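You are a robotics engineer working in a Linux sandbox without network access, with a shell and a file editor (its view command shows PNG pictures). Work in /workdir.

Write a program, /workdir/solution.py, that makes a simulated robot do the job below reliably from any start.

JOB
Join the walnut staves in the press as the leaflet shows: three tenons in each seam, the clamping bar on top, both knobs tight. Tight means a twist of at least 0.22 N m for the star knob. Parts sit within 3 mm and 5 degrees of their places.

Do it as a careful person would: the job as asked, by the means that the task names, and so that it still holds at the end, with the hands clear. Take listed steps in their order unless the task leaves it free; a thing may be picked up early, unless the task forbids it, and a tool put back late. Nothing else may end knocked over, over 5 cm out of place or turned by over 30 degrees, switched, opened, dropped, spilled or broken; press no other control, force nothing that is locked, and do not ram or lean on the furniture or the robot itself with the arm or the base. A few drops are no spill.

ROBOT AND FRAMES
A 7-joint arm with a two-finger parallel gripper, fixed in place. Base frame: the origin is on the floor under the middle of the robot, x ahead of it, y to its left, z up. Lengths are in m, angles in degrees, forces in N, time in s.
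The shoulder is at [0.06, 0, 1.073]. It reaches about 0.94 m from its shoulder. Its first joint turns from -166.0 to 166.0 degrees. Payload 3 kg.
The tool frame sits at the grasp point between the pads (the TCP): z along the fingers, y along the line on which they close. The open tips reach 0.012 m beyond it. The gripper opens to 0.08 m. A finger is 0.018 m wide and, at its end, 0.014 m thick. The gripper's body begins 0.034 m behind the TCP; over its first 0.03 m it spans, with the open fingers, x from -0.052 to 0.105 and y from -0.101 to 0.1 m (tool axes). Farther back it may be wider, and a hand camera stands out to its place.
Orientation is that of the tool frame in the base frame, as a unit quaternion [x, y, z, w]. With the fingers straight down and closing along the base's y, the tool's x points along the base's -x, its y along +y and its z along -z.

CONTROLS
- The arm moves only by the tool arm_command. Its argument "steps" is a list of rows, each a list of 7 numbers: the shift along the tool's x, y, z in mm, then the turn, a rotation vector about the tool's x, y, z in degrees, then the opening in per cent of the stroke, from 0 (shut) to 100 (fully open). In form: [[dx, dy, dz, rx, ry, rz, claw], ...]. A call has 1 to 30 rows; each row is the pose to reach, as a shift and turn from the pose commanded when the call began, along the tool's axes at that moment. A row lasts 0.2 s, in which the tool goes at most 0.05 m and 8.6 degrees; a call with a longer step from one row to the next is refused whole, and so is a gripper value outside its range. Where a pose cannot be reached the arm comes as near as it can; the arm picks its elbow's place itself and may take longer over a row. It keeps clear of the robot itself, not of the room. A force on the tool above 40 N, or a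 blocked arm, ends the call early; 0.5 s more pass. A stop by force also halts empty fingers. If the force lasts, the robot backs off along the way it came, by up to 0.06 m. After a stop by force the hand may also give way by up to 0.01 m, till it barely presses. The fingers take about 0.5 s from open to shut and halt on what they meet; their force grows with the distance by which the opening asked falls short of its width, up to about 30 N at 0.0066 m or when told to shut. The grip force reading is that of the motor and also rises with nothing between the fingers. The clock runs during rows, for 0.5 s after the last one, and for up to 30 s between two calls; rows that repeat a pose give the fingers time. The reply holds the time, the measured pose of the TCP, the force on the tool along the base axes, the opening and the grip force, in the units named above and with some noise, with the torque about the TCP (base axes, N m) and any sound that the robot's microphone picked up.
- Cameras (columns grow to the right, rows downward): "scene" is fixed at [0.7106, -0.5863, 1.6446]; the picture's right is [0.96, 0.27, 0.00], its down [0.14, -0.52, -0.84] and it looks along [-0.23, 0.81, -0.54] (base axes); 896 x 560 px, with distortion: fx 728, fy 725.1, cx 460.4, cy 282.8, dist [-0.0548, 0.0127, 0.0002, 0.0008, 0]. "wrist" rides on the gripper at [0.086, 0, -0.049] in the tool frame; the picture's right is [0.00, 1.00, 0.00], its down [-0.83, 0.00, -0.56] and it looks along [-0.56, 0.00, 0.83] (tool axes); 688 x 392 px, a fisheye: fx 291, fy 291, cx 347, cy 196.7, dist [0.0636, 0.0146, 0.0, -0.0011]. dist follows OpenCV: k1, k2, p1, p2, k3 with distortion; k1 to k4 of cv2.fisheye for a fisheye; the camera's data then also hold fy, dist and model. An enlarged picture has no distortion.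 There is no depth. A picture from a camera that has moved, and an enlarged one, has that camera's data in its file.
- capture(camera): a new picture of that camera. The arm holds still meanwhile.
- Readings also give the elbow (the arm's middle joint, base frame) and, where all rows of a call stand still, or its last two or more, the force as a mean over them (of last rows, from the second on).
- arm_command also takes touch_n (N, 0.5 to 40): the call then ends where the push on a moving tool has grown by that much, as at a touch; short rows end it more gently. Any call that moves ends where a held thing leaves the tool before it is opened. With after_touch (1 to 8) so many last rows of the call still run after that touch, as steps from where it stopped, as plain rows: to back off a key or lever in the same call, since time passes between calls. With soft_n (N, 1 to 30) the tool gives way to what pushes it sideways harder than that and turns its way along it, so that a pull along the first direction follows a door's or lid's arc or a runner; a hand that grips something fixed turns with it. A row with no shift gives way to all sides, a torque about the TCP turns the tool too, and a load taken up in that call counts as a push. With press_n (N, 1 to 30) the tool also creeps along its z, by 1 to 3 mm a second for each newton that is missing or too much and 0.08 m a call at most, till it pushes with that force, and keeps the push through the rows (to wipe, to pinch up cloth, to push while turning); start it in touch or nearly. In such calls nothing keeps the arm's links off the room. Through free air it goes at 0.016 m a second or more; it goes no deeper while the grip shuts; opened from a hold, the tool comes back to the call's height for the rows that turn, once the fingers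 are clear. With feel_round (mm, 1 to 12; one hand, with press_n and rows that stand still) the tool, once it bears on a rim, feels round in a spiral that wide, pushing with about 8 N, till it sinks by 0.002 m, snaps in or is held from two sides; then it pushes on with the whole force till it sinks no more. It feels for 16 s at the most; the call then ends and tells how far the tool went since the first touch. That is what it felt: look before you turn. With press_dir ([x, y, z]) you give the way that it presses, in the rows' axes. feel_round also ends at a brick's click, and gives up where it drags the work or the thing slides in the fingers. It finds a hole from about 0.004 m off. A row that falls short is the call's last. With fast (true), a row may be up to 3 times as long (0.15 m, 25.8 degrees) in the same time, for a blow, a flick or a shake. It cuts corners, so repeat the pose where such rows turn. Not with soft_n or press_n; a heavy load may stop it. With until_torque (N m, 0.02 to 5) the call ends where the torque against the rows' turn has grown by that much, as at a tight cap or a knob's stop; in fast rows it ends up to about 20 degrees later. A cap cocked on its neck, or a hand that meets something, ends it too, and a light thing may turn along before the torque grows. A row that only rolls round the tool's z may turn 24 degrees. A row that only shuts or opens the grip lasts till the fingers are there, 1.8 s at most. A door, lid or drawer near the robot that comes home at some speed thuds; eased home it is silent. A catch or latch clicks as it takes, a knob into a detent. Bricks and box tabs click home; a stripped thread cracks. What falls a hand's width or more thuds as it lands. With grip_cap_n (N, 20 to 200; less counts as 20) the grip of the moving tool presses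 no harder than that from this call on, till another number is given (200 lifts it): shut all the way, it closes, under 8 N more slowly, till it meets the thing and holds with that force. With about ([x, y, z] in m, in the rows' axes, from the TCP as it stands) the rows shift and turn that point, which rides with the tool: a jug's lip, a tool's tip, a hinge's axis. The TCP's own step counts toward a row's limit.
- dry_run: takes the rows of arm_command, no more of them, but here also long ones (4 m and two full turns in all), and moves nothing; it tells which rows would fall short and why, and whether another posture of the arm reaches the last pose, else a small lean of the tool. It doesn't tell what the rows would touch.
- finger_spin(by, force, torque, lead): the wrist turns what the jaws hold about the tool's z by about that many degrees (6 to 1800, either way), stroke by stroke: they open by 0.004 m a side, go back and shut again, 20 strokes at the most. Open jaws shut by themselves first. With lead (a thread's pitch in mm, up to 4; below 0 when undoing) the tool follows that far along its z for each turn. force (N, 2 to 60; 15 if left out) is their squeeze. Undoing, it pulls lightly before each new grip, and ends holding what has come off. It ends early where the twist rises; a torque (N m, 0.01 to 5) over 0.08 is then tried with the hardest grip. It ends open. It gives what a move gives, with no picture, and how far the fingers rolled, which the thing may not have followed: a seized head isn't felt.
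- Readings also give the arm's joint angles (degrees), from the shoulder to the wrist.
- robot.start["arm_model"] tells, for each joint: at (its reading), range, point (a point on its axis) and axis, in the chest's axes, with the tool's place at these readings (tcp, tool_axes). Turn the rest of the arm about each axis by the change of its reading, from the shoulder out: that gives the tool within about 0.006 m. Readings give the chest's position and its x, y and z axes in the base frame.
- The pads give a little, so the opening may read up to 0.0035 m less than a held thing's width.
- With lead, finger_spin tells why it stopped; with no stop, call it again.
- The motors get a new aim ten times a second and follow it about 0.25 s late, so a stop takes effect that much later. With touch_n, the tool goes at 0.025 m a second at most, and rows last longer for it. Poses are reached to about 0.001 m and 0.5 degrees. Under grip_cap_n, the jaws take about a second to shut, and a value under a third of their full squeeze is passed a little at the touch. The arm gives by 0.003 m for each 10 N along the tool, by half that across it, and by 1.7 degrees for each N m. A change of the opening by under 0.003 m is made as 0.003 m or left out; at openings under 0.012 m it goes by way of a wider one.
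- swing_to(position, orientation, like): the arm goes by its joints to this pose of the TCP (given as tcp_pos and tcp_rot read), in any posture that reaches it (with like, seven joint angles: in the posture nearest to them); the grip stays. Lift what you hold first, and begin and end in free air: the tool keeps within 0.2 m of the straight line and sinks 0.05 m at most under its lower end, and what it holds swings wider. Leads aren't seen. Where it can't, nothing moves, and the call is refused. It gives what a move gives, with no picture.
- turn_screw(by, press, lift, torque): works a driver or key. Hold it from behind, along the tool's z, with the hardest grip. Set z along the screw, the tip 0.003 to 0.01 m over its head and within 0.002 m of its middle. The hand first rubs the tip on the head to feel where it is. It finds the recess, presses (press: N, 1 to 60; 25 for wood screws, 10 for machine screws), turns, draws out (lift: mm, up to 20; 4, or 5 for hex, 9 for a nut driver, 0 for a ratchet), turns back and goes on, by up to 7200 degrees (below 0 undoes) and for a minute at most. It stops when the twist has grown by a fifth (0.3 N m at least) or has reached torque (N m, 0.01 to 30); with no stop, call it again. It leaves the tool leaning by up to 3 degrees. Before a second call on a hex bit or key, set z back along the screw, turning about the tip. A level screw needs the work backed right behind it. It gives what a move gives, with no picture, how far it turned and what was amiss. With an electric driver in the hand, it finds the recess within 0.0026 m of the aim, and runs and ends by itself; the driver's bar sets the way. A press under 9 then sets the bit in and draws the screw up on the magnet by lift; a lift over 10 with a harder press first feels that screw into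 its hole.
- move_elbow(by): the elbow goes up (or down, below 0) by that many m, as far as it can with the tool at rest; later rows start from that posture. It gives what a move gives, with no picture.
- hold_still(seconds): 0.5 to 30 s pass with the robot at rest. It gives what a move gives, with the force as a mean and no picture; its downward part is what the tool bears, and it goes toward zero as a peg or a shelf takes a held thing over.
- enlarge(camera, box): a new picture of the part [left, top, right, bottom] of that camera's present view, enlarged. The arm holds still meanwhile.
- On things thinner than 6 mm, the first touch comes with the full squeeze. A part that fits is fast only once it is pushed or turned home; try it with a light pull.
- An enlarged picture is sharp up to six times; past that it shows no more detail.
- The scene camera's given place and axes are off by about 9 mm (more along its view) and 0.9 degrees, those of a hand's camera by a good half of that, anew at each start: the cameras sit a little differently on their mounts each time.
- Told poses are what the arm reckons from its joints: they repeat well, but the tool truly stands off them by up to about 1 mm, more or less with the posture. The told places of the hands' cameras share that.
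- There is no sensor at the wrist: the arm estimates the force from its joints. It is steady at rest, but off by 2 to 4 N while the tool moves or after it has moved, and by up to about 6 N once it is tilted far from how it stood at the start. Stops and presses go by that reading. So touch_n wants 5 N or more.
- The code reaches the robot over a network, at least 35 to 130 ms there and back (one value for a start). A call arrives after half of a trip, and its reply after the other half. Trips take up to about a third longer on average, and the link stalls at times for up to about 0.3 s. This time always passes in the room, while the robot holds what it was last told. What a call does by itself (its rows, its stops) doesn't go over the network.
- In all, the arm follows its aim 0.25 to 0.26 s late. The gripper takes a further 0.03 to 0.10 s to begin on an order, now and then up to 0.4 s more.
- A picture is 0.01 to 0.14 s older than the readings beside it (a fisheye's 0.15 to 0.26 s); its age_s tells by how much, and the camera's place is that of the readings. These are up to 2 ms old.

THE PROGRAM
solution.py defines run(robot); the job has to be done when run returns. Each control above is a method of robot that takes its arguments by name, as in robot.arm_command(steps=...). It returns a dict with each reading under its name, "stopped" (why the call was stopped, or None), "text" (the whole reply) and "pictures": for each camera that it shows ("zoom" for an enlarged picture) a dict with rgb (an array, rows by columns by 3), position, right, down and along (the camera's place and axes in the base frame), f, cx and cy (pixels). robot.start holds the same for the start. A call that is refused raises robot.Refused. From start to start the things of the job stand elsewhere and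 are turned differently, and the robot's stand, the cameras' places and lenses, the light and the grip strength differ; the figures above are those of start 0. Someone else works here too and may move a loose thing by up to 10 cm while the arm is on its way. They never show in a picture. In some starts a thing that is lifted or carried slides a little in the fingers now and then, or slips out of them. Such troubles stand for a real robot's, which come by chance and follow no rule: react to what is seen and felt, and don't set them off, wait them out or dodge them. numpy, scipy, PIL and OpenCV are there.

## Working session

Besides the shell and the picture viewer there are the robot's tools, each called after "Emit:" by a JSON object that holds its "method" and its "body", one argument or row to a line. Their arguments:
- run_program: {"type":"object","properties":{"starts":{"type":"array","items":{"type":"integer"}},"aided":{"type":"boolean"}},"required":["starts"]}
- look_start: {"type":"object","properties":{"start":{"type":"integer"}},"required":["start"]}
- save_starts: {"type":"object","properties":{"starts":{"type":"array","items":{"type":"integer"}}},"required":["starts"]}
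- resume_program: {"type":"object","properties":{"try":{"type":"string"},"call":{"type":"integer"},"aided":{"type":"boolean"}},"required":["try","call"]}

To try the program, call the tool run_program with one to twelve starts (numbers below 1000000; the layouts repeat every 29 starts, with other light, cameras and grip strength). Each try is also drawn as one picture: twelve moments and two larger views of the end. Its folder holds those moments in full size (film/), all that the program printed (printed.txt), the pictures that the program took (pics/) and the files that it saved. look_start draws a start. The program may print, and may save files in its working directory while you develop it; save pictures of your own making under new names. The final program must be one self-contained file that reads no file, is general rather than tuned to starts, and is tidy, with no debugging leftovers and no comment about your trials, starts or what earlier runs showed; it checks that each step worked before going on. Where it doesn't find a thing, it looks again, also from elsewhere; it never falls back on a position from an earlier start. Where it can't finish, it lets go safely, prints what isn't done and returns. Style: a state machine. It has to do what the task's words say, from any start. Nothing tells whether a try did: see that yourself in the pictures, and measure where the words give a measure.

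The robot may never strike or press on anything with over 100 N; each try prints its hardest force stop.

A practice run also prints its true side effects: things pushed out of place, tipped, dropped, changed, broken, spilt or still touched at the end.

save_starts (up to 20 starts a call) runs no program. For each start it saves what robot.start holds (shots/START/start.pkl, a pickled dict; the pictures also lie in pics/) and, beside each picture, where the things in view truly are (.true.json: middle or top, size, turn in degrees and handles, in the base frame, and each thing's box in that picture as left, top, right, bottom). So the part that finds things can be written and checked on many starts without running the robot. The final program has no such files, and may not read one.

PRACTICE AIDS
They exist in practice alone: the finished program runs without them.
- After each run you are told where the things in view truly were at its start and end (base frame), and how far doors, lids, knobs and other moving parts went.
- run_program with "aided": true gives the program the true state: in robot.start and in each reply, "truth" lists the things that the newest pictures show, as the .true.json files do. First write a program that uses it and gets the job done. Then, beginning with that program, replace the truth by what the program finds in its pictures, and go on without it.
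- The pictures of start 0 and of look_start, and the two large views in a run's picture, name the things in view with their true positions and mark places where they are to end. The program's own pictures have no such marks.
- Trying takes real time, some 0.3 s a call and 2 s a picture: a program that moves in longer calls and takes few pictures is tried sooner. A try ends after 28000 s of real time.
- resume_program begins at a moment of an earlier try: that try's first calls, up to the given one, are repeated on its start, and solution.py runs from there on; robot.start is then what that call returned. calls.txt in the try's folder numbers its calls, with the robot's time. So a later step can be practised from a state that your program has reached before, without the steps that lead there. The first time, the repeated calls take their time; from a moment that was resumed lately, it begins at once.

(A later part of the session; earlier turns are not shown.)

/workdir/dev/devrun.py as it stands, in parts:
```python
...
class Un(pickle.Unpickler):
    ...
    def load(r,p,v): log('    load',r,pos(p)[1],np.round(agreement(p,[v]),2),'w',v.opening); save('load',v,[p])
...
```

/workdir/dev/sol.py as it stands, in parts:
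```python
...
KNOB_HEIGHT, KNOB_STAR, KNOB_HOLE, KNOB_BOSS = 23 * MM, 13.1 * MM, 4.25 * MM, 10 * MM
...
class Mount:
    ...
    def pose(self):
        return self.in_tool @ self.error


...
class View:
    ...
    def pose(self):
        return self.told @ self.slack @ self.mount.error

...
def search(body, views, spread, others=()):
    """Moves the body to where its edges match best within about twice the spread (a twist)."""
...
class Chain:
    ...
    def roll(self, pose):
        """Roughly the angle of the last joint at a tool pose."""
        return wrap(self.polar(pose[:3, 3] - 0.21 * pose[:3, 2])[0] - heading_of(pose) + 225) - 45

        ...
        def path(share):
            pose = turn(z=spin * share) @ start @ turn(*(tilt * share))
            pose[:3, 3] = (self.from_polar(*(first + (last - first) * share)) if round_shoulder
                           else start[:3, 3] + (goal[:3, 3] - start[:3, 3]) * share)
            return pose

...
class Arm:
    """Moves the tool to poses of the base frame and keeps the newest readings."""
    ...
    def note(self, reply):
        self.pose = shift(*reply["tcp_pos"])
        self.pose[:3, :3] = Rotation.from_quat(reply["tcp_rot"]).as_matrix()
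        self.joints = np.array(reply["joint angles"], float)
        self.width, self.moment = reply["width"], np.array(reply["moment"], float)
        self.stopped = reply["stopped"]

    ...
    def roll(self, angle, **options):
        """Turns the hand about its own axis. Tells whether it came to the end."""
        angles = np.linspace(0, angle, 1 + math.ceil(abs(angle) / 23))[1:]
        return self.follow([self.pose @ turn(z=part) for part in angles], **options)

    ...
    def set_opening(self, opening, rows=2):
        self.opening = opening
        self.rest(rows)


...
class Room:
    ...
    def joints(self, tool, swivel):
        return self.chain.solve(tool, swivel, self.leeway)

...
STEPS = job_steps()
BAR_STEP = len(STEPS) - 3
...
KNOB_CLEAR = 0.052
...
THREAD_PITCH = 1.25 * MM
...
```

```bash
cd /workdir; cat > solution.py <<'E'
import sys; sys.path.insert(0,'/workdir/dev')
from sol import *
def show(tag,r): print(tag,r['time_s'],r['tcp_pos'],r['joint angles'],r['elbow'],r['width'],r['stopped'],[l for l in r['text'].split('\n') if 'roll' in l or 'stroke' in l or 'allow' in l])
def run(robot):
    gap = (STEPS[-1][1] - STEPS[BAR_STEP][1])[2, 3] - KNOB_HEIGHT - THREAD_PITCH * 4 / 3
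    by=180 * gap / THREAD_PITCH
    for k in range(2):
        r=robot.finger_spin(by=by, force=20, torque=0.3, lead=1.25); show(by,r)
E
grep -n "KNOB" src/25_parts.py src/60_bench.py src/65_grips.py | head -30
```

```text
src/25_parts.py:16:KNOB_MEAN, KNOB_LOBE, KNOB_CHAMFER = 18.4 * MM, 2.33 * MM, 1.3 * MM
src/25_parts.py:17:KNOB_HEIGHT, KNOB_STAR, KNOB_HOLE, KNOB_BOSS = 23 * MM, 13.1 * MM, 4.25 * MM, 10 * MM
src/25_parts.py:105:    radius = KNOB_MEAN + KNOB_LOBE * np.cos(6 * angle)
src/25_parts.py:107:    for z, way in ((0, 1), (-KNOB_STAR, -1)):
src/25_parts.py:108:        shape.loop(ray * (radius - KNOB_CHAMFER)[:, None], z, way * UP, wall=way, weight=0.6)
src/25_parts.py:109:        shape.loop(ray * radius[:, None], z - way * KNOB_CHAMFER, None, wall=way, weight=0.6)
src/25_parts.py:110:    shape.loop(circle(KNOB_HOLE, 24), 0, UP, weight=2.0, tag="hole")
src/25_parts.py:111:    for radius in (KNOB_HOLE, KNOB_BOSS):
src/25_parts.py:112:        shape.loop(circle(radius, 24), -KNOB_HEIGHT, -UP)
src/25_parts.py:114:        shape.solid((-x, -y, -KNOB_STAR), (x, y, 0))
src/25_parts.py:115:    shape.solid((-7 * MM, -7 * MM, -KNOB_HEIGHT), (7 * MM, 7 * MM, -KNOB_STAR))
src/60_bench.py:22:KNOB = Kind("knob", knob_shape(), (34 * MM, 34 * MM, KNOB_HEIGHT), orange, 60.0)
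src/60_bench.py:108:    rocking = 7.0 if part.kind is KNOB else 0.3
src/60_bench.py:151:            trials.append((1.0 if kind is KNOB else quality, part))
src/60_bench.py:184:    for tilt in ((0, 0), (45, 0), (90, 0), (0, 45), (0, 90), *([(135, 0), (180, 0)] if kind is KNOB else [])):
src/60_bench.py:195:    for tilt, yaw in itertools.product((0, 180 if kind is KNOB else 90), np.arange(0, kind.period, 15)):
src/60_bench.py:261:    return steps + [(KNOB, shift(end * ROD_PLACE, 0, ROD_HEIGHT + KNOB_HEIGHT - KNOB_CATCH)) for end in (-1, 1)]
src/60_bench.py:264:KNOB_CATCH = 7.5 * MM
src/60_bench.py:323:        return part.kind is kind is not KNOB and np.linalg.norm(pose[:3, 3]) < 2.5 * MM and abs(pose[0, 0]) * pose[2, 2] > 0.99
src/65_grips.py:3:GRIP_WIDTH = {**dict.fromkeys(STAVES, STAVE_THICKNESS), TENON: TENON_THICKNESS, BAR: BAR_WIDTH, KNOB: 37.2 * MM}
src/65_grips.py:5:               KNOB: (0.004, -0.001)}
src/65_grips.py:6:LOOK_HEIGHT = {**dict.fromkeys(STAVES, 0.09), TENON: 0.055, BAR: 0.11, KNOB: 0.055}
src/65_grips.py:72:        self.widths = width + np.array([-3.5, 6 if kind is KNOB else 2]) * MM
src/65_grips.py:114:    choices = itertools.product(offsets, GRIP_DEPTHS[kind], range(0, 360, 15 if kind is KNOB else 180), PITCHES, leans, PLAYS)
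src/65_grips.py:132:    leans = (0, 12, 24, 90, 100, 108) if kind is KNOB else (0, 90, 180) if kind in REVERSIBLE else (0, 90)
src/65_grips.py:133:    spins = range(0, 360, 30 if kind is KNOB else 180 if kind.is_long else 90)
src/65_grips.py:156:    elif kind is KNOB:
```

Emit:
{"method": "resume_program", "body": {
  "try": "031_start147",
  "call": 419
}}

```text
start 147: the program ran to its end; ended at 951 s after 2 calls; force stops 0; side effects: pn knob1 is still touched; picture: runs/036_start147/film.png
truly, at the start (base frame, m): outer walnut stave middle [0.146, 0.58, 0.768], turned -130.0 degrees; small loose tenon middle [0.595, 0.166, 0.772], turned -41.0 degrees; small loose tenon middle [0.626, 0.202, 0.772], turned -41.0 degrees; small loose tenon middle [0.658, 0.239, 0.772], turned -41.0 degrees; inner walnut stave middle [0.033, 0.674, 0.768], turned 51.0 degrees; small loose tenon middle [0.627, 0.139, 0.772], turned -41.0 degrees; small loose tenon middle [0.658, 0.175, 0.772], turned -41.0 degrees; small loose tenon middle [0.689, 0.211, 0.772], turned -41.0 degrees; inner walnut stave middle [0.558, 0.25, 0.768], turned 43.0 degrees; small loose tenon middle [0.659, 0.111, 0.772], turned -41.0 degrees; small loose tenon middle [0.69, 0.147, 0.772], turned -41.0 degrees; small loose tenon middle [0.721, 0.184, 0.772], turned -41.0 degrees; outer walnut stave middle [0.099, 0.631, 0.768], turned 46.0 degrees; maple clamping bar middle [0.288, 0.35, 0.751], turned -48.0 degrees; star knob middle [0.17, 0.355, 0.751], turned 113.0 degrees; star knob middle [0.488, 0.079, 0.751], turned -58.0 degrees
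truly, at the end (base frame, m): outer walnut stave middle [0.355, 0.44, 0.786], turned 135.0 degrees; inner walnut stave middle [0.356, 0.439, 0.842], turned -45.0 degrees; inner walnut stave middle [0.356, 0.44, 0.898], turned -45.0 degrees; outer walnut stave middle [0.355, 0.44, 0.954], turned -45.0 degrees; maple clamping bar middle [0.356, 0.44, 0.993], turned -45.0 degrees; star knob middle [0.17, 0.355, 0.751], turned 113.0 degrees; star knob middle [0.232, 0.563, 1.021], turned 123.0 degrees; leaflet middle [0.311, 0.827, 0.873], turned -40.0 degrees
768.0000000000039 929.2 [0.2322, 0.5632, 1.0286] [144.3, 50.7, -89.1, 109.5, 53.1, 76.9, 118.7] [-0.0909, 0.2101, 1.272] 0.0405 the arm has no room for the strokes ['fingers rolled: 520.0', 'strokes: 10', 'stopped: the arm has no room for the strokes']
768.0000000000039 950.5 [0.2322, 0.5632, 1.0286] [144.3, 50.7, -89.1, 109.5, 53.1, 76.9, 118.7] [-0.0909, 0.2101, 1.272] 0.0405 the arm has no room for the strokes ['fingers rolled: 0.0', 'strokes: 3', 'stopped: the arm has no room for the strokes']
```

```bash
cd /workdir; cat > solution.py <<'E'
import sys; sys.path.insert(0,'/workdir/dev')
from sol import *
def show(tag,r): print(tag,r['time_s'],r['tcp_pos'],r['joint angles'],r['elbow'],r['width'],r['stopped'],[l for l in r['text'].split('\n') if 'roll' in l or 'stroke' in l or 'allow' in l])
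def run(robot):
    arm=Arm(robot)
    gap = (STEPS[-1][1] - STEPS[BAR_STEP][1])[2, 3] - KNOB_HEIGHT - THREAD_PITCH * 4 / 3
    by=180 * gap / THREAD_PITCH
    for k in range(3):
        arm.set_opening(KNOB_CLEAR)
        arm.roll(60*round((-130-arm.joints[6])/60)); print('rolled',arm.joints,arm.pose[:3,3])
        r=robot.finger_spin(by=by, force=20, torque=0.3, lead=1.25); show(by,r); arm.note(r)
E
```

```text
(no output)
```

Emit:
{"method": "resume_program", "body": {
  "try": "031_start147",
  "call": 419
}}

```text
start 147: the program ran to its end; ended at 1036 s after 10 calls; force stops 0; side effects: none; picture: runs/037_start147/film.png
truly, at the start (base frame, m): outer walnut stave middle [0.146, 0.58, 0.768], turned -130.0 degrees; small loose tenon middle [0.595, 0.166, 0.772], turned -41.0 degrees; small loose tenon middle [0.626, 0.202, 0.772], turned -41.0 degrees; small loose tenon middle [0.658, 0.239, 0.772], turned -41.0 degrees; inner walnut stave middle [0.033, 0.674, 0.768], turned 51.0 degrees; small loose tenon middle [0.627, 0.139, 0.772], turned -41.0 degrees; small loose tenon middle [0.658, 0.175, 0.772], turned -41.0 degrees; small loose tenon middle [0.689, 0.211, 0.772], turned -41.0 degrees; inner walnut stave middle [0.558, 0.25, 0.768], turned 43.0 degrees; small loose tenon middle [0.659, 0.111, 0.772], turned -41.0 degrees; small loose tenon middle [0.69, 0.147, 0.772], turned -41.0 degrees; small loose tenon middle [0.721, 0.184, 0.772], turned -41.0 degrees; outer walnut stave middle [0.099, 0.631, 0.768], turned 46.0 degrees; maple clamping bar middle [0.288, 0.35, 0.751], turned -48.0 degrees; star knob middle [0.17, 0.355, 0.751], turned 113.0 degrees; star knob middle [0.488, 0.079, 0.751], turned -58.0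 degrees
truly, at the end (base frame, m): outer walnut stave middle [0.355, 0.44, 0.786], turned 135.0 degrees; inner walnut stave middle [0.356, 0.439, 0.842], turned -45.0 degrees; inner walnut stave middle [0.355, 0.439, 0.898], turned -45.0 degrees; outer walnut stave middle [0.354, 0.439, 0.954], turned -45.0 degrees; maple clamping bar middle [0.354, 0.44, 1.0], turned -45.0 degrees; star knob middle [0.17, 0.355, 0.751], turned 113.0 degrees; star knob middle [0.232, 0.563, 1.015], turned -134.0 degrees; leaflet middle [0.311, 0.827, 0.873], turned -40.0 degrees
rolled [  99.2   10.1  -27.6  113.3    5.8   57.6 -155.9] [0.2331 0.5625 1.0299]
768.0000000000039 921.8 [0.2325, 0.5628, 1.0284] [88.6, 9.5, -16.3, 113.3, 3.1, 57.4, 74.5] [0.086, 0.1301, 1.372] 0.057 None ['fingers rolled: 768.0', 'strokes: 5']
rolled [  76.     9.1   -3.2  113.5    0.4   57.  -104. ] [0.2332 0.563  1.0279]
768.0000000000039 976.7 [0.2329, 0.5626, 1.0255] [48.5, 10.0, 25.4, 114.0, -5.1, 56.3, -52.0] [0.1179, 0.119, 1.371] 0.057 None ['fingers rolled: 768.0', 'strokes: 6']
rolled [  43.1   10.6   31.1  113.9   -6.3   56.5 -111.6] [0.2333 0.5629 1.0256]
768.0000000000039 1036.3 [0.2324, 0.5628, 1.0223] [41.0, 10.8, 33.4, 114.5, -7.2, 55.5, -27.0] [0.126, 0.1181, 1.3701] 0.057 the twist at the wrist rose to the torque asked for ['fingers rolled: 698.0', 'strokes: 6']
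```

```bash
cd /workdir; grep -H "Trouble" runs/031_*/printed.txt runs/033_*/printed.txt | grep -v "147/.*no free way" | cut -c6-200; grep -l "too hard" runs/*/log.txt runs/*/printed.txt
```

```text
031_start145/printed.txt:Trouble in state lift: the arm was stopped: stopped in row 6: the held thing left the tool; the commanded pose is now the measured one
031_start145/printed.txt:Trouble in state carry: the arm was stopped: stopped in row 5: the held thing left the tool; the commanded pose is now the measured one
031_start147/printed.txt:Trouble in state run_down: the knob does not spin: the arm has no room for the strokes
031_start149/printed.txt:Trouble in state tighten: the knob does not spin: it turns too hard, or the strokes slip, at about 0.28 N m
031_start153/printed.txt:Trouble in state seat: the last outer stave does not go down into its seat
031_start155/printed.txt:Trouble in state seat: the last outer stave does not go down into its seat
031_start156/printed.txt:Trouble in state carry: the arm was stopped: stopped in row 20: the held thing left the tool; the commanded pose is now the measured one
031_start156/printed.txt:Trouble in state seat: the last outer stave does not go down into its seat
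031_start156/printed.txt:Trouble in state run_down: the knob does not spin: it turns too hard, or the strokes slip, at about 0.09 N m
033_start147/printed.txt:Trouble in state carry: the arm was stopped: stopped in row 4: the held thing left the tool; the commanded pose is now the measured one
033_start147/printed.txt:Trouble in state lift: the arm was stopped: stopped in row 6: the held thing left the tool; the commanded pose is now the measured one
033_start153/printed.txt:Trouble in state lift: the arm was stopped: stopped in row 5: the held thing left the tool; the commanded pose is now the measured one
runs/031_start149/printed.txt
runs/031_start156/printed.txt
```

```bash
cd /workdir; grep -n -B12 -A6 "force" runs/033_start153/log.txt | grep -v stock | cut -c1-230 | head -70
```

```text
20-[52 90s]     cpu 16s
21-[52 90s] approach
22-[56 119s]     confirm True [ 15.2 193.9   5.1  -0.   -0.   29.8] 0.99
23-[56 119s] grasp
24-[57 123s]     touch [-0.1  0.2  0.4 -0.1 -0.1 -0.2] F [-0.8, 0.3, 1.9] w 0.051
25-[58 125s] lift
26-[59 126s] check_load
27-[60 126s]     load True [-0.14 -0.06 -0.25  0.11  0.2  -0.05] [  0.99 158.  ] w 0.0366
28-[60 126s] carry
29-[60 126s]     deliver carry [358.8  99.5   4.3   0.    0.    0. ] lean 0 slant 12 sw 25.0  miny -135.0
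30-[66 143s] set_down
31-[67 143s]     load True [-0.1  -0.01 -0.3   0.12  0.19 -0.06] [  1. 158.] w 0.0366
32:[68 151s]       stop: stopped in row 23: the force on the tool changed by as much as was asked; the commanded pose now lies on the row's line, as far along as the tool got heard: None F [-0.4, -0.6, 2.3] w 0.0366 at [359.2 100.
33-[68 151s]     touch [ 1.4  0.  -3.7 -0.   0.3  0.4] F [-0.4, -0.6, 2.3] w 0.0366
34-[70 154s] choose
35-[70 154s]     errand carry bar Face at [ -26.7 -114.8    3.5   -0.3    0.1 -178.8] lean0 o0 slant0 l0 sw0 m1.0 cost0.0 -> [ -46.7 -149.4    4.    -0.1   -0.1 -178.8]
36-[70 154s] approach
37-[78 174s]     confirm True [ -28.1 -115.3    4.3   -0.1    0.1 -178.8] 1.0
38-[78 174s] grasp
39-[79 180s]     touch [ 0.1 -0.  -0.2 -0.2  0.2  0.1] F [-1.1, 0.1, 2.7] w 0.0456
40-[80 182s] lift
41-[81 184s] check_load
42-[82 184s]     load True [-0.07  0.09 -1.28  0.18  0.53  0.07] [ 1. 58.] w 0.032
43-[82 184s] carry
44-[82 184s]     deliver carry [ -46.7 -149.4    4.    -0.1   -0.1 -178.8] lean 0 slant 1 sw 0.0  miny -149.2
45-[84 190s] set_down
46-[85 190s]     load True [-0.07  0.11 -1.25 -0.14  0.54  0.09] [ 1. 58.] w 0.032
47:[86 196s]       stop: stopped in row 21: the force on the tool changed by as much as was asked; the commanded pose now lies on the row's line, as far along as the tool got heard: None F [-0.9, 0.4, 0.1] w 0.032 at [ -46.9 -149.
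48-[86 196s]     touch [ 0.1 -0.1 -3.5  0.1 -0.  -0.2] F [-0.9, 0.4, 0.1] w 0.032
49-[88 200s] choose
50-[88 200s]     errand seat first outer stave Face at [-262.6  -48.1   37.4    0.2    0.1   89.1] lean0 o0 slant0 l0 sw0 m1.0 cost0.0 -> [ 0.  0. 56.  0.  0.  0.]
51-[88 200s] approach
52-[94 218s]     confirm True [-262.4  -47.9   37.9    0.1    0.1   89.1] 1.0
53-[94 218s] grasp
54-[95 224s]     touch [ 0.3 -0.2 -0.4  0.1 -0.1  0.1] F [0.3, 0.4, 2.4] w 0.0379
55-[96 225s] lift
56-[97 227s] check_load
57-[98 227s]     load True [-0.8   0.01 -0.61  0.81  0.56  0.16] [ 1. 84.] w 0.024
58-[98 227s] carry
59-[98 227s]     deliver seat [ 0.  0. 56.  0.  0.  0.] lean 0 slant 1 sw 0.0  miny -170.0
60-[100 237s] aim
61-[101 237s]     load True [-0.61  0.07 -0.67  0.67  0.55  0.11] [ 0.95 84.  ] w 0.024
62-[101 237s] seat
63:[103 243s]       stop: stopped in row 13: the force on the tool changed by as much as was asked; the commanded pose now lies on the row's line, as far along as the tool got heard: None F [-1.2, 1.1, -0.3] w 0.024 at [ 0.8 -0.1 
64-[103 243s]     touch [ 0.  -0.1 -2.3 -0.  -0.5 -0. ] F [-1.2, 1.1, -0.3] w 0.024
65-[105 247s] check_seat
66-[106 247s]     built [ 0.1 -0.4 55.4  0.2  0.   0. ] True 1.0
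67-[106 247s] choose
68-[106 247s]     errand seat tenon Face at [412.3 -18.6  34.6  -0.1  -0.  175.1] lean0 o0 slant0 l0 sw0 m1.0 cost0.0 -> [-100.    -0.    75.2    0.     0.     0. ]
69-[106 247s] approach
70-[113 262s]     confirm True [411.3 -17.5  34.6  -0.1  -0.1 176. ] 0.94
71-[113 262s] grasp
72-[114 266s]     touch [ 0.5 -0.   0.5  0.1  0.1  0.1] F [-0.9, -0.1, 1.6] w 0.0219
73-[115 267s] lift
74-[116 269s] check_load
75-[117 269s]     load True [-0.7  -0.   -1.06  0.55  0.61  0.62] [ 0.99 69.  ] w 0.0073
76-[117 269s] carry
77-[117 269s]     deliver seat [-100.    -0.    75.2    0.     0.     0. ] lean 0 slant 1 sw 0.0  miny -135.0
78-[122 284s] aim
79-[123 284s]     load True [-0.58  0.03 -1.    0.3   0.63  0.69] [ 1. 69.] w 0.0073
80-[123 284s] seat
81:[125 289s]       stop: stopped in row 7: the force on the tool changed by as much as was asked; the commanded pose now lies on the row's line, as far along as the tool got heard: None F [-0.4, -0.2, 2.8] w 0.0073 at [-99.8   0.
82-[125 289s]     touch [ -0.3  -0.4 -23.7   0.3  -0.3   0.2] F [-0.4, -0.2, 2.8] w 0.0073
83-[126 292s]     press {'rows': 12} [-0.6  1.1  0.3  0.2  0.4 -0. ] F [-3.0, -5.3, 15.6] w 0.0073
84-[128 296s] check_seat
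85-[129 296s]     built [-99.8   0.6  76.1   0.    0.3  -0.5] True 0.78
86-[129 296s] choose
87-[129 296s]     errand seat tenon Face at [408.  -65.1  34.6  -0.1  -0.  175.5] lean0 o0 slant0 l0 sw0 m1.0 cost0.0 -> [  0.   -0.   75.2  -0.    0.  180. ]
88-[129 296s] approach
89-[135 309s]     confirm True [407.8 -65.4  34.5  -0.1  -0.1 175.9] 0.94
```

```bash
cd /workdir; grep -n "stop:" runs/033_start153/log.txt | grep -v "changed by as much" | cut -c1-300; python3 - <<'E'
import sys; sys.path.insert(0,'/workdir/dev')
import pickle,glob,numpy as np
C=pickle.load(open('/workdir/runs/033_start153/rec.pkl','rb'))[1]
for i,(n,kw,c) in enumerate(C):
    if isinstance(c,dict) and 'force' in c and np.linalg.norm(c['force'])>22: print(i+1,n,c['force'],c['stopped'],{k:v for k,v in kw.items() if k!='steps'})
E
```

```text
332:[426 897s]       stop: stopped in row 5: the held thing left the tool; the commanded pose is now the measured one heard: None F [-0.7, 0.3, 1.3] w 0.0 at [  34.9 -200.9   30.3]
360:[467 980s]       stop: stopped in row 5: it sank and bears again, or is held from two sides; the commanded pose is now the measured one heard: None F [-1.9, 0.7, 2.7] w 0.036 at [-170.3    6.2  273.9]
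363:[468 982s]       stop: stopped in row 6: the force on the tool passed its limit at 43 N (the readings are from after the stop); the commanded pose is now the measured one heard: None F [-3.0, -1.6, 3.4] w 0.0362 at [-168.8   -3.9  273.5]
394:[504 1293s]       stop: the twist at the wrist rose to the torque asked for heard: None F [-0.3, -0.7, 1.3] w 0.057 at [173.2  -0.3 264.4]
397:[513 1358s]       stop: the twist at the wrist rose to the torque asked for heard: None F [0.4, 0.7, 1.6] w 0.0575 at [-175.1    0.2  265.9]
415:[539 1407s]       stop: the twist at the wrist rose to the torque asked for heard: None F [-0.6, 0.0, 1.6] w 0.057 at [173.9  -0.1 264.5]
418:[546 1431s]       stop: the twist at the wrist rose to the torque asked for heard: None F [-1.3, -0.9, 0.2] w 0.057 at [-173.9    0.2  265.8]
```

```bash
cd /workdir; sed -n '326,420p' runs/033_start153/log.txt | grep -v "stock\|twist " | cut -c1-250 | sed 's/the commanded pose.*heard: None//'; ls runs/033_start153/ov | tail -20
```

```text
[419 881s]     errand seat knob Face at [  35.  -200.3    4.5   -0.     0.     2.1] lean0 o0 slant0 l0 sw0 m1.0 cost0.0 -> [-174.    0.  276.    0.    0.   60.]
[419 881s] approach
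[423 890s]     confirm True [  34.5 -201.     4.9   -0.     0.     2.3] 0.98
[423 890s] grasp
[424 894s]     touch [ 0.7 -0.6  0.2 -0.1 -0.2 -0.2] F [-1.0, 0.6, 3.5] w 0.0508
[425 895s] lift
[426 897s]       stop: stopped in row 5: the held thing left the tool;  F [-0.7, 0.3, 1.3] w 0.0 at [  34.9 -200.9   30.3]
[426 897s] TROUBLE lift the arm was stopped: stopped in row 5: the held thing left the tool; the commanded pose is now the measured one
[426 897s] recover
[428 901s]     touch [0.5 0.1 0.4 0.  0.  0. ] F [-1.0, 1.3, 0.2] w 0.01
[428 901s] survey
[443 921s]     leaflet [-330.   156.9   -8.7   59.8    0.1    1. ]
[446 930s]     rack [367.6 -63.3   6.5  -0.3  -0.2 176. ] []
[446 930s] choose
[446 930s]     errand seat knob Face at [360.2 100.8   4.6  -0.    0.1  -0.2] lean0 o0 slant0 l0 sw25 m1.0 cost0.0 -> [-174.    0.  276.    0.    0.   60.]
[446 930s] approach
[450 938s]     confirm True [360.3  99.6   4.5  -0.    0.1  -0.1] 0.98
[450 938s] grasp
[451 942s]     touch [-0.3 -0.3  0.3 -0.2  0.1  0.1] F [-1.6, 0.7, 2.0] w 0.0517
[452 943s] lift
[453 945s] check_load
[454 945s]     load True [-0.06  0.02 -0.08  0.36  0.21  0.05] [  0.99 160.  ] w 0.0367
[454 945s] carry
[454 945s]     deliver seat [-174.    0.  276.    0.    0.   60.] lean 0 slant 1 sw 0.0  miny -170.0
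[459 960s] aim
[461 962s]     load True [-4.04  0.52 -1.43 -0.15 -0.18 -3.04] [  0.97 159.  ] w 0.0364
[463 966s]     load True [-3.99  0.51 -1.42 -0.07 -0.29 -3.15] [  0.98 160.  ] w 0.0364
[463 966s] seat
[465 973s]       stop: stopped in row 7: the force on the tool changed by as much as was asked;  F [-0.7, 0.2, 1.8] w 0.036 at [-172.4    3.1  281.2]
[465 973s]     touch [ -0.5   0.  -11.3   0.   -0.1  -0.5] F [-0.7, 0.2, 1.8] w 0.036
[466 976s]     press {'rows': 12} [-0.3  0.   8.3  0.   0.1  0.4] F [-1.1, -0.6, 4.9] w 0.036
[467 980s]       stop: stopped in row 5: it sank and bears again, or is held from two sides;  F [-1.9, 0.7, 2.7] w 0.036 at [-170.3    6.2  273.9]
[467 980s]     press {'feel_round': 3} [ 3.3 -0.3  1.   0.1  0.  -0.2] F [-1.9, 0.7, 2.7] w 0.036
[467 980s] run_down
[468 982s]       stop: stopped in row 6: the force on the tool passed its limit at 43 N (the readings are from after the stop);  F [-3.0, -1.6, 3.4] w 0.0362 at [-168.8   -3.9  273.5]
[469 983s]       stop: stopped in row 4: the force on the tool changed by as much as was asked;  F [-1.0, 0.5, 1.3] w 0.036 at [-168.8   -3.9  273.5]
[469 983s]     touch [-0.1 -0.1  6.   0.1  0.1  0.2] F [-1.0, 0.5, 1.3] w 0.036
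[474 1093s] check_knob
[475 1093s]     built [-175.    -0.6  270.9   -0.     0.1   -3.3] True 0.99
[475 1093s] choose
[475 1093s]     errand seat knob Face at [  40.3 -209.     4.9   -0.     0.    -2.1] lean0 o0 slant0 l0 sw0 m1.0 cost0.0 -> [174.   0. 276.   0.  -0.  30.]
[475 1093s] approach
[478 1101s]     confirm True [  40.2 -209.5    5.    -0.     0.    -2.4] 0.98
[478 1101s] grasp
[479 1105s]     touch [-0.1  0.1 -0.1  0.   0.  -0.2] F [-1.5, 1.0, 2.3] w 0.052
[480 1107s] lift
[481 1108s] check_load
[482 1108s]     load True [-0.15  0.04 -0.31  0.23  0.19  0.17] [  0.99 160.  ] w 0.0367
[482 1108s] carry
[482 1108s]     deliver seat [174.   0. 276.   0.  -0.  30.] lean 0 slant 0 sw 0.0  miny -210.1
[484 1117s] aim
[486 1119s]     load True [-0.09  0.05 -0.32  0.18  0.16  0.22] [  1. 160.] w 0.0367
[488 1123s]     load True [-0.15  0.04 -0.35  0.25  0.23  0.12] [  0.96 160.  ] w 0.0367
[488 1123s] seat
[490 1130s]       stop: stopped in row 10: the force on the tool changed by as much as was asked;  F [-0.2, -0.8, 1.9] w 0.0367 at [174.2   0.2 272.2]
[490 1130s]     touch [ 0.5 -0.  -3.9  0.1 -0.1 -0.1] F [-0.2, -0.8, 1.9] w 0.0367
[490 1130s] run_down
[492 1133s]       stop: stopped in row 3: the force on the tool changed by as much as was asked;  F [-2.5, -2.0, 1.2] w 0.0367 at [173.4  -1.2 271.6]
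[492 1133s]     touch [-0. -0.  6.  0.  0.  0.] F [-2.5, -2.0, 1.2] w 0.0367
[497 1241s] check_knob
[498 1241s]     built [173.   -0.5 270.2  -0.1   0.  -65.8] True 0.99
[498 1241s] choose
[498 1241s] tighten
[502 1249s]     built [174.4  -0.2 270.1  -0.1   0.1 -65.6] True 0.99
[503 1253s]     touch [-0.5 -0.4 -0.3  0.2 -0.2  0.1] F [-0.9, 0.1, 1.1] w 0.052
[511 1305s]     built [-173.9    0.2  271.    -0.     0.1   -3.2] True 0.98
[512 1309s]     touch [-1.1 -0.4  0.3  0.3  0.   0. ] F [0.0, 0.1, 1.7] w 0.052
[515 1361s] prove
[519 1365s]     built [-173.8    0.3  269.1   -0.     0.1  -24.6] True 1.0
[520 1370s]     touch [ 0.1  0.4  0.6  0.1 -0.3  0.1] F [-1.2, -0.1, 1.1] w 0.0524
[534 1387s] tighten
[537 1391s]     built [174.3  -0.2 268.4  -0.1   0.  -80.8] True 1.0
[538 1395s]     touch [-0.3 -0.3 -0.2 -0.2  0.1 -0.1] F [-0.7, -0.4, 1.9] w 0.052
[544 1414s]     built [-173.8    0.   269.3   -0.1    0.1  -37.3] True 0.99
[545 1419s]     touch [-0.2 -0.2 -0.5 -0.2  0.2 -0. ] F [-1.8, -0.6, 3.1] w 0.052
[548 1434s] prove
[551 1437s]     built [-174.     0.5  269.    -0.1    0.1  -40.2] True 0.98
47_id.jpg
482_load.jpg
486_load.jpg
488_load.jpg
498_built.jpg
502_built.jpg
511_built.jpg
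519_built.jpg
537_built.jpg
544_built.jpg
551_built.jpg
566_built.jpg
56_confirm.jpg
60_load.jpg
67_load.jpg
78_confirm.jpg
82_load.jpg
85_load.jpg
94_confirm.jpg
98_load.jpg
```

```bash
cd /workdir; cat src/75_look.py
```

```text
# ---------------------------------------------------------------- looking about

VIEW_SLACK = (0.3 * MM,) * 3 + (0.03,) * 3


def find_press(arm, eyes):
    """Swings the hand round at a safe height till the wrist camera shows the press; gives it and that view."""
    chain, shape = arm.chain, press_shape()
    first = chain.polar(arm.pose[:3, 3])[0]
    for distance, offset in itertools.product((0.64, 0.52), (0, -40, 40, -80, 80, -120, 120)):
        bearing = first + offset
        spot = upright(*chain.from_polar(bearing, distance, TABLE), bearing)
        station = eyes.facing(spot[:3, 3], 0.55, bearing + 180, 28 if distance > 0.6 else 16)
        if abs(bearing) > 150 or chain.solve(station) is None:
            continue
        arm.run_freely(chain.sweep(arm.pose, station, round_shoulder=True), rest=3)
        arm.set_elbow(0.0)
        view = eyes.shoot(box_points(spot, (0.35, 0.3, 0)))
        eyes.mount.grey = prevailing_grey([view])
        plan = Plan([view], maple, spot, (0.45, 0.6), [TABLE + PRESS_HEIGHT], 3 * MM)
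        for pose in plan.rectangles(PRESS_LENGTH, PRESS_WIDTH, 3):
            press = Body(shape, pose)
            search(press, [view], (6 * MM, 6 * MM, 3 * MM, 0.2, 0.2, 1.5))
            refine({press: (press.pose.copy(), (20 * MM, 20 * MM, 5 * MM, 0.08, 0.08, 10.0))}, [view])
            share, count = agreement(press, [view], tolerance=1.5 * MM)
            if share > 0.7 and count > 0.3 * len(shape.point):
                press.pose = upright(*press.pose[:2, 3], TABLE + PRESS_HEIGHT, yaw_of(press.pose))
                if apply(inverse(press.pose), chain.shoulder)[1] > 0:
                    press.pose = press.pose @ turn(z=180)
                return press, view
    raise Trouble("the press was not found")


class Lookout:
    """Takes the wrist camera to where it sees well, and keeps what is known of the bench up to date."""

    def __init__(self, arm, eyes, planner):
        self.arm, self.eyes, self.planner, self.bench = arm, eyes, planner, planner.bench

    def view_from(self, station, points):
        self.arm.travel(self.planner.route(self.arm, station))
        return self.eyes.shoot(points)

    def stations(self, target, distances, yaws, slants):
        """The tool poses with room about them, from which the wrist camera faces a target."""
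        room = Room(self.arm.chain, self.bench.obstacles())
        for distance, yaw, slant in itertools.product(distances, yaws, slants):
            tool = self.eyes.facing(target, distance, yaw, slant)
            if room.admits([tool], Arm.FULL_OPENING, self.bench.held, gap=0.015):
                yield tool

    def outward(self, target, *offsets):
        """The hand's yaws at which the wrist camera looks away from the robot at a target, or aslant of that."""
        return self.arm.chain.polar(target)[0] + 180 + np.array(offsets)

    def calibrate(self, far_view):
        """Finds the camera's true mount, and the press's pose, from pictures of the press."""
        press, eyes, chain, views = self.bench.press, self.eyes, self.arm.chain, [far_view]
        stations = [press.pose @ upright(0, 0, 0.35, yaw) @ FINGERS_DOWN for yaw in (0, 90, 180, 270)]
        for station in sorted((tool for tool in stations if chain.solve(tool) is not None), key=chain.roll):
            self.arm.travel(self.planner.route(self.arm, station))
            views += [eyes.shoot(box_points(press.pose @ shift(end * 0.11), (0.1, 0.055, 0.01))) for end in (1, -1)]
        views = [view for view in views if lock_on(view, press)]
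        refine({press: (press.pose.copy(), (15 * MM, 15 * MM, 0.5 * MM, 0.05, 0.05, 2.0))}, views,
               reaches=(3 * MM, 1.5 * MM, 1 * MM, 0.6 * MM), mount=eyes.mount, slack=VIEW_SLACK)
        if sum(agreement(press, [view])[0] > 0.7 for view in views) < max(5, len(views) - 1):
            eyes.mount.error = np.eye(4)
            raise Trouble("the pictures of the press do not agree")

    def survey(self):
        """Checks all loose things against new pictures and finds those that are missing, from other sides if need be."""
        bench, views = self.bench, []
        for back, aslant, slants in ((0.0, 0, (28, 20, 12, 36, 44)), (0.08, 45, (14, 22, 30, 40)), (-0.08, -45, (22, 14, 30, 40))):
            spots = [bench.press.pose @ shift(along, back, -PRESS_HEIGHT) for along in np.linspace(-0.42, 0.42, 5)]
            for spot in spots[::1 if bench.local(self.arm.pose)[0, 3] < 0 else -1]:
                yaws = self.outward(spot[:3, 3], aslant, aslant / 2, 0)
                for station in itertools.islice(self.stations(spot[:3, 3], (0.55, 0.65), yaws, slants), 1):
                    views.append(self.view_from(station, box_points(spot, (0.22, 0.25, 0.03))))
            self.eyes.mount.grey = prevailing_grey(views)
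            self.find_leaflet(views)
            self.take_stock(views)
            for stave in [part for part in bench.loose if part.kind is MORTISED_STAVE]:
                self.identify(stave)
            bench.sort_outer_staves(views)
            if bench.rack:
                self.inspect_rack()
            for kind in bench.missing():
                if sum(count for other, count in bench.missing().items() if other.material is kind.material) < 3:
                    self.look_for_fallen(kind, views)
            if not bench.missing():
                return

    def find_leaflet(self, views):
        """The leaflet leans at the back of the bench, where the hand has to keep clear of it."""
        bench, trials = self.bench, []
        if bench.leaflet and agreement(bench.leaflet, views, bench.in_view(bench.leaflet), tolerance=2 * MM)[0] > 0.5:
            return
        shape = leaflet_shape()
        for along in np.arange(-0.42, 0.43, 0.035):
            leaflet = Body(shape, bench.press.pose @ shift(along) @ LEAFLET_LINE)
            near = sorted(views, key=lambda view: -view.sees(apply(leaflet.pose, shape.point)).sum())[:2]
            search(leaflet, near, (12 * MM, 4 * MM, 7 * MM, 0.2, 1.5, 0.9))
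            refine({leaflet: (leaflet.pose.copy(), (20 * MM,) * 3 + (1.0, 3.0, 3.0))}, near, reaches=(5 * MM, 3 * MM))
            trials.append((agreement(leaflet, near, tolerance=2 * MM)[0], leaflet))
        share, leaflet = max(trials, key=lambda trial: trial[0])
        bench.leaflet = leaflet if share > 0.5 else None

    def take_stock(self, views):
        bench = self.bench
        for part in [part for part in (*bench.loose, bench.rack) if part and part.kind is not TENON and not part.sightings]:
            others = bench.in_view(part)
            in_sight = agreement(part, views, others)[1] > 0.2 * len(part.shape.point)
            if in_sight and fit_standing(part, views, others, doubt=2 * MM, tolerance=1 * MM) < GOOD_FIT:
                bench.forget(part)
        missing, area = bench.missing(), (bench.press.pose @ shift(0, 0.06), (0.62, 0.33))
        staves = sum(missing[kind] for kind in STAVES) - sum(part.kind is MORTISED_STAVE for part in bench.loose)
        found = find_parts(LAST_STAVE, staves, views, *area, bench.in_view())
        bench.loose += found
        for stave in found:
            if mortise_darkness(stave, views, bench.in_view(stave)) > 0.25:
                stave.become(MORTISED_STAVE)
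                fit_standing(stave, views, bench.in_view(stave), doubt=2 * MM)
        if not bench.rack:
            bench.rack = next(iter(find_parts(RACK, 1, views, *area, bench.in_view())), None)
        for kind in (BAR, KNOB):
            bench.loose += find_parts(kind, missing[kind], views, *area, bench.in_view())

    def identify(self, stave):
        """Chalk ticks mark the edges that have mortises: an inner stave has them along its lower edge too."""
        middle, ratios = stave.middle()[:3, 3], []
        blocks = [(thing.pose, thing.shape.solids) for thing in self.bench.things()]
        ticks = tick_points(stave, True)[:, 0, 20]
        yaws = [yaw_of(stave.pose) + side + aslant for aslant in (0, 30, -30, 55, -55) for side in (90, -90)]
        stations = list(self.stations(middle, (0.3, 0.4), yaws, (36, 24, 48)))
        stations.sort(key=lambda tool: behind_blocks((tool @ self.eyes.mount.pose)[:3, 3], ticks, blocks).sum())
        for _ in range(4):
            if not stations:
                break
            view = self.view_from(stations[0], stave.outline(0.005))
            stations = [tool for tool in stations if np.linalg.norm(tool[:3, 3] - stations[0][:3, 3]) > 0.1]
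            if fit_standing(stave, [view], self.bench.in_view(stave), doubt=3 * MM) < GOOD_FIT:
                break
            ratios += tick_ratios(stave, view, self.bench.in_view(stave))
            if len(ratios) >= 2 and not 0.25 < np.median(ratios) < 0.55:
                stave.become(INNER_STAVE if np.median(ratios) > 0.4 else FIRST_STAVE)
                return
        self.bench.forget(stave)

    def inspect_rack(self):
        """Finds which way round the rack stands and which of its slots hold a tenon."""
        bench, trials = self.bench, []
        middle = bench.rack.pose[:3, 3]
        stations = self.stations(middle, (0.26, 0.36, 0.46), self.outward(middle, 0, 40, -40), (18, 28, 8, 40))
        views = [self.view_from(station, bench.rack.outline(0.02)) for station in itertools.islice(stations, 1)]
        pose = bench.rack.pose
        bench.forget(bench.rack)
        for yaw in (0, 90):
            rack = Part(RACK, pose @ turn(z=yaw))
            tenons = [Part(TENON, rack.pose @ slot) for slot in RACK_SLOTS]
            trials.append((fit_standing(rack, views, bench.in_view() + tenons), rack))
        quality, rack = max(trials, key=lambda trial: trial[0])
        if quality > GOOD_FIT:
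            tenons = [Part(TENON, rack.pose @ slot) for slot in RACK_SLOTS]
            bench.rack = rack
            bench.loose += tenons
            for tenon in tenons:
                others = bench.in_view(tenon)
                if (colour_share(tenon, views, others) < 0.6
                        or fit_standing(tenon, views, others, doubt=0.7 * MM, tolerance=0.4 * MM) < GOOD_FIT):
                    bench.forget(tenon)

    def look_for_fallen(self, kind, views):
        """Takes a close look at the largest patches of a part's colour that nothing known explains."""
        bench, spots = self.bench, []
        for view in views:
            for outline in patches(view, kind.material, bench.lookalikes(kind))[:4]:
                spot = view.surface_at(outline.mean(axis=0), bench.things()) + SPOT_HEIGHT * UP
                area = cv2.contourArea(outline) / view.scale(spot) ** 2
                if bench.on_top(spot) and area > 0.4 * kind.length * kind.width:
                    spots.append((area, spot))
        spots = [spot for _, spot in sorted(spots, key=lambda pair: -pair[0])]
        for _ in range(3):
            if not spots or self.look_at(kind, spots[0]):
                return
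            spots = [spot for spot in spots if np.linalg.norm(spot - spots[0]) > kind.shape.radius + 0.015]

    def look_at(self, kind, spot):
        """Looks for a part that lies in any way near a spot; tells whether it has been found."""
        bench, views = self.bench, self.close_views(kind, spot)
        part = len(views) == 2 and find_fallen(kind, spot, views, bench.lookalikes(kind), bench.in_view())
        if not part or bench.is_inside_press(part.middle()[:3, 3]):
            return False
        (bench.built if bench.has_dropped_home(part) else bench.loose).append(part)
        return True

    def close_views(self, kind, spot):
        """Two views of all within a part's reach of a spot, as unhidden as may be and from well apart."""
        reach = kind.shape.radius + 0.015
        blocks = [(thing.pose, thing.shape.solids) for thing in self.bench.things()]
        about = box_points(shift(*spot), (reach / 3, reach / 3, 0.004))
        yaws = self.outward(spot, 0, 40, -40, 80, -80, 120, -120, 180)
        stations = list(self.stations(spot, reach + np.array([0.16, 0.28]), yaws, (30, 15)))
        eyes = [(tool @ self.eyes.mount.pose)[:3, 3] for tool in stations]
        cost = [behind_blocks(eye, about, blocks).mean() + np.linalg.norm(eye - spot) for eye in eyes]

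        def pair_cost(pair):
            apart = np.linalg.norm(unit(eyes[pair[0]] - spot) - unit(eyes[pair[1]] - spot))
            return cost[pair[0]] + cost[pair[1]] - min(apart, 0.65)

        pair = min(itertools.combinations(range(len(stations)), 2), key=pair_cost, default=())
        height = min(spot[2] - TABLE, kind.length / 2)
        half = np.array([math.sqrt(reach ** 2 - height ** 2)] * 2 + [height + 0.035])
        return [self.view_from(stations[k], box_points(shift(*spot), half)) for k in pair]

    def end_views(self, part, yaw):
        """Close views of both ends of a long part, if possible with the hand at the given yaw."""
        ends = [part.pose @ shift(side * (part.kind.length / 2 - 0.012)) for side in (1, -1)]
        views = []
        for end in sorted(ends, key=lambda end: np.linalg.norm((end - self.arm.pose)[:3, 3])):
            stations = self.stations(end[:3, 3], (0.22, 0.3, 0.4), yaw + np.array([0, 90, -90, 180]), (22, 34, 10))
            views += [self.view_from(station, box_points(end, (0.04, 0.035, 0.02))) for station in itertools.islice(stations, 1)]
        return views

    def measure_ends(self, part):
        """Finds where a built part that has no marks on its top lies along its length."""
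        trial, views = Part(part.kind, part.pose), self.end_views(part, heading_of(self.arm.pose))
        if views and fit_standing(trial, views, self.bench.in_view(part), doubt=1.5 * MM) > SURE_FIT:
            part.pose = part.pose @ shift((inverse(part.pose) @ trial.pose)[0, 3])

    def confirm(self, part, views):
        """Measures a loose part from close above it, with any other views. Tells whether it is still about where it was."""
        bench, before = self.bench, part.pose.copy()
        views, others = [*views, self.eyes.shoot(part.outline(0.012))], bench.in_view(part)
        if part.sightings:
            fit_freely(part, [*part.sightings, *views], others)
            confirmed = agreement(part, views, others, tolerance=1.2 * MM)[0] > GOOD_FIT
        else:
            confirmed = fit_standing(part, views, others, doubt=3 * MM) > SURE_FIT
        if not confirmed:
            part.pose = before
            return False
        if bench.in_rack(part):
            for other in [bench.rack, *(other for other in bench.loose if other is not part and bench.in_rack(other))]:
                other.pose = shift(*(part.pose[:2, 3] - before[:2, 3])) @ other.pose
        return True

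    def measure_load(self, *more_points):
        """Measures how the held part lies between the fingers; gives the view, which also holds the other points."""
        part = self.bench.held
        outline = part.outline(0.004)
        outline[:, 0] = np.clip(outline[:, 0], -0.04, 0.075)
        view = self.eyes.shoot(np.vstack([apply(self.arm.pose, outline), *more_points]))
        fit_in_hand(part, view)
        return view

    def measure_built(self, part, seat):
        """Measures a part that has been set in the press, from another side if need be; tells whether it is seated.

        One that is seen to stand higher keeps that pose, with the view as its sighting.
        """
        others, prior = self.bench.in_view(part), (3 * MM, 3 * MM, 1.5 * MM, 0.5, 0.5, 1.0)
        stations = self.stations(seat[:3, 3], (0.25, 0.35), self.outward(seat[:3, 3], 0, 45, -45), (22, 34, 44))
        points = Part(part.kind, raised(seat, 0.005)).outline(0.008)
        for station in itertools.chain([None], itertools.islice(stations, 2)):
            view = self.eyes.shoot(points) if station is None else self.view_from(station, points)
            trials = []
            for height in np.linspace(0, SEAT_DEPTH[part.kind], 1 if station is None else 5):
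                part.pose = raised(seat, height)
                search(part, [view], (1 * MM,) * 3 + (0.3,) * 3, others)
                refine({part: (part.pose.copy(), prior)}, [view], others)
                trials.append((quality_of(part, [view], others), part.pose))
            quality, part.pose = max(trials, key=lambda trial: trial[0])
            if quality > GOOD_FIT and colour_share(part, [view], others) > 0.2:
                if np.all(np.abs(twist_of(inverse(seat) @ part.pose)) < (6 * MM, 3 * MM, 4.5 * MM, 4, 4, 4)):
                    part.sightings = ()
                    return True
                part.sightings, seen = [view], part.pose
            part.pose = seat
        if part.sightings:
            part.pose = seen
        return not part.sightings and colour_share(part, [view], others) > 0.7

    def measure_knob(self, knob, place):
        """Measures the height and the turn of a knob on its rod; tells whether it is there."""
        others, trials = self.bench.in_view(knob), []
        view = self.eyes.shoot(knob.outline(0.008))
        for yaw in (0, 20, 40):
            trial = Part(KNOB, upright(*(self.bench.press.pose @ place)[:2, 3], knob.pose[2, 3], yaw_of(knob.pose) + yaw))
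            search(trial, [view], (0.7 * MM, 0.7 * MM, 1.5 * MM, 0, 0, 6.0), others)
            refine({trial: (trial.pose.copy(), (1 * MM, 1 * MM, 3 * MM, 0.1, 0.1, 20.0))}, [view], others)
            trials.append((quality_of(trial, [view], others), trial.pose))
        quality, pose = max(trials, key=lambda trial: trial[0])
        if quality > GOOD_FIT:
            knob.pose = pose
        return quality > GOOD_FIT
```

```bash
cd /workdir; cat > /tmp/kz.py <<'E'
import glob,re
import numpy as np
A=[];B=[]
for f in sorted(glob.glob('/workdir/runs/0[23][0-9]_*/log.txt')):
    st=None
    for l in open(f):
        m=re.match(r'\[\d+ \d+s\] (\w+)$',l.strip())
        if m: st=m.group(1)
        m=re.search(r'built \[(.*?)\] True',l)
        if m and st in('check_knob','prove'):
            v=[float(x) for x in m.group(1).split()]
            (A if st=='check_knob' else B).append(v[2])
for X in (A,B): print(len(X),np.percentile(X,[0,5,25,50,75,95,100]))
E
python3 /tmp/kz.py; sed -n '250,275p' src/60_bench.py; sed -n '1,22p' src/25_parts.py; cat src/10_geometry.py | grep -n "def "
```

```text
62 [270.1   270.2   270.5   270.7   270.9   271.095 271.5  ]
64 [268.2   268.4   268.775 268.9   269.1   269.3   269.4  ]


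def job_steps():
    """The parts in the leaflet's order, each with its place in the press's frame."""
    steps = []
    for level, kind in enumerate((FIRST_STAVE, INNER_STAVE, INNER_STAVE, LAST_STAVE), 1):
        top = level * STAVE_HEIGHT
        steps.append((kind, shift(z=top)))
        if kind is not LAST_STAVE:
            steps += [(TENON, shift(place * MORTISE_PITCH, 0, top + TENON_OUT)) for place in (-1, 0, 1)]
    steps.append((BAR, shift(z=top + BAR_HEIGHT)))
    return steps + [(KNOB, shift(end * ROD_PLACE, 0, ROD_HEIGHT + KNOB_HEIGHT - KNOB_CATCH)) for end in (-1, 1)]


KNOB_CATCH = 7.5 * MM
STEPS = job_steps()
BAR_STEP = len(STEPS) - 3


class Bench:
    """What is known of the things on the bench: the loose parts, the built ones in their order, and doubtful places."""

    def __init__(self, press, shoulder):
        self.press = press
        self.leaflet = None
        self.back = obstacle(press.pose @ LEAFLET_LINE, [((-0.6, 0, -0.12), (0.6, LEAFLET_HEIGHT, 0.015))])
# ---------------------------------------------------------------- the kit's measures

TABLE = 0.740
STAVE_LENGTH, STAVE_THICKNESS, STAVE_HEIGHT = 300 * MM, 24 * MM, 56 * MM
MORTISE_PITCH, MORTISE_LENGTH, MORTISE_WIDTH = 100 * MM, 23.2 * MM, 8.2 * MM
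TENON_WIDTH, TENON_THICKNESS, TENON_LENGTH, TENON_CHAMFER = 21.35 * MM, 8 * MM, 40 * MM, 1.3 * MM
TENON_OUT = 19.2 * MM
RACK_LENGTH, RACK_WIDTH, RACK_HEIGHT = 127.6 * MM, 139.6 * MM, 24 * MM
RACK_PITCH_X, RACK_PITCH_Y, RACK_TENON_TOP = 41.75 * MM, 47.7 * MM, 28 * MM
BAR_LENGTH, BAR_WIDTH, BAR_HEIGHT, BAR_HOLE = 390 * MM, 32.1 * MM, 22 * MM, 5 * MM
PRESS_LENGTH, PRESS_WIDTH, PRESS_HEIGHT = 409.4 * MM, 100 * MM, 18 * MM
CHEEK_FROM, CHEEK_TO, CHEEK_INNER, CHEEK_OUTER, CHEEK_HEIGHT = 70 * MM, 120 * MM, 12.3 * MM, 34.35 * MM, 20.2 * MM
STOP_INNER, STOP_OUTER, STOP_SIDE, STOP_HEIGHT = 150.6 * MM, 163.6 * MM, 20 * MM, 12.1 * MM
SCREW_X, SCREW_Y, SCREW_HEAD = 187.9 * MM, 34.9 * MM, 4.05 * MM
ROD_PLACE, ROD_RADIUS, ROD_HEIGHT, ROD_TIP = 174 * MM, 3.95 * MM, 260.5 * MM, 2.95 * MM
KNOB_MEAN, KNOB_LOBE, KNOB_CHAMFER = 18.4 * MM, 2.33 * MM, 1.3 * MM
KNOB_HEIGHT, KNOB_STAR, KNOB_HOLE, KNOB_BOSS = 23 * MM, 13.1 * MM, 4.25 * MM, 10 * MM
LEAFLET_WIDTH, LEAFLET_HEIGHT, LEAFLET_GRID, LEAFLET_RISE = 420 * MM, 299 * MM, 271 * MM, 60.0


def stave_shape(above, below):
    """A stave with mortises in its top, its underside or both. A part's frame lies in the middle of its top, x along it."""
6:def unit(v):
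11:def wrap(degrees, period=360.0):
15:def shift(x=0.0, y=0.0, z=0.0):
21:def turn(x=0.0, y=0.0, z=0.0):
28:def inverse(pose):
35:def apply(pose, points):
39:def twist_of(pose):
44:def from_twist(twist):
48:def in_own_axes(spread, pose):
53:def yaw_of(pose):
57:def heading_of(tool):
62:def lean_of(pose):
67:def upright(x, y, z, yaw):
71:def raised(pose, height):
75:def at_height(pose, z):
```

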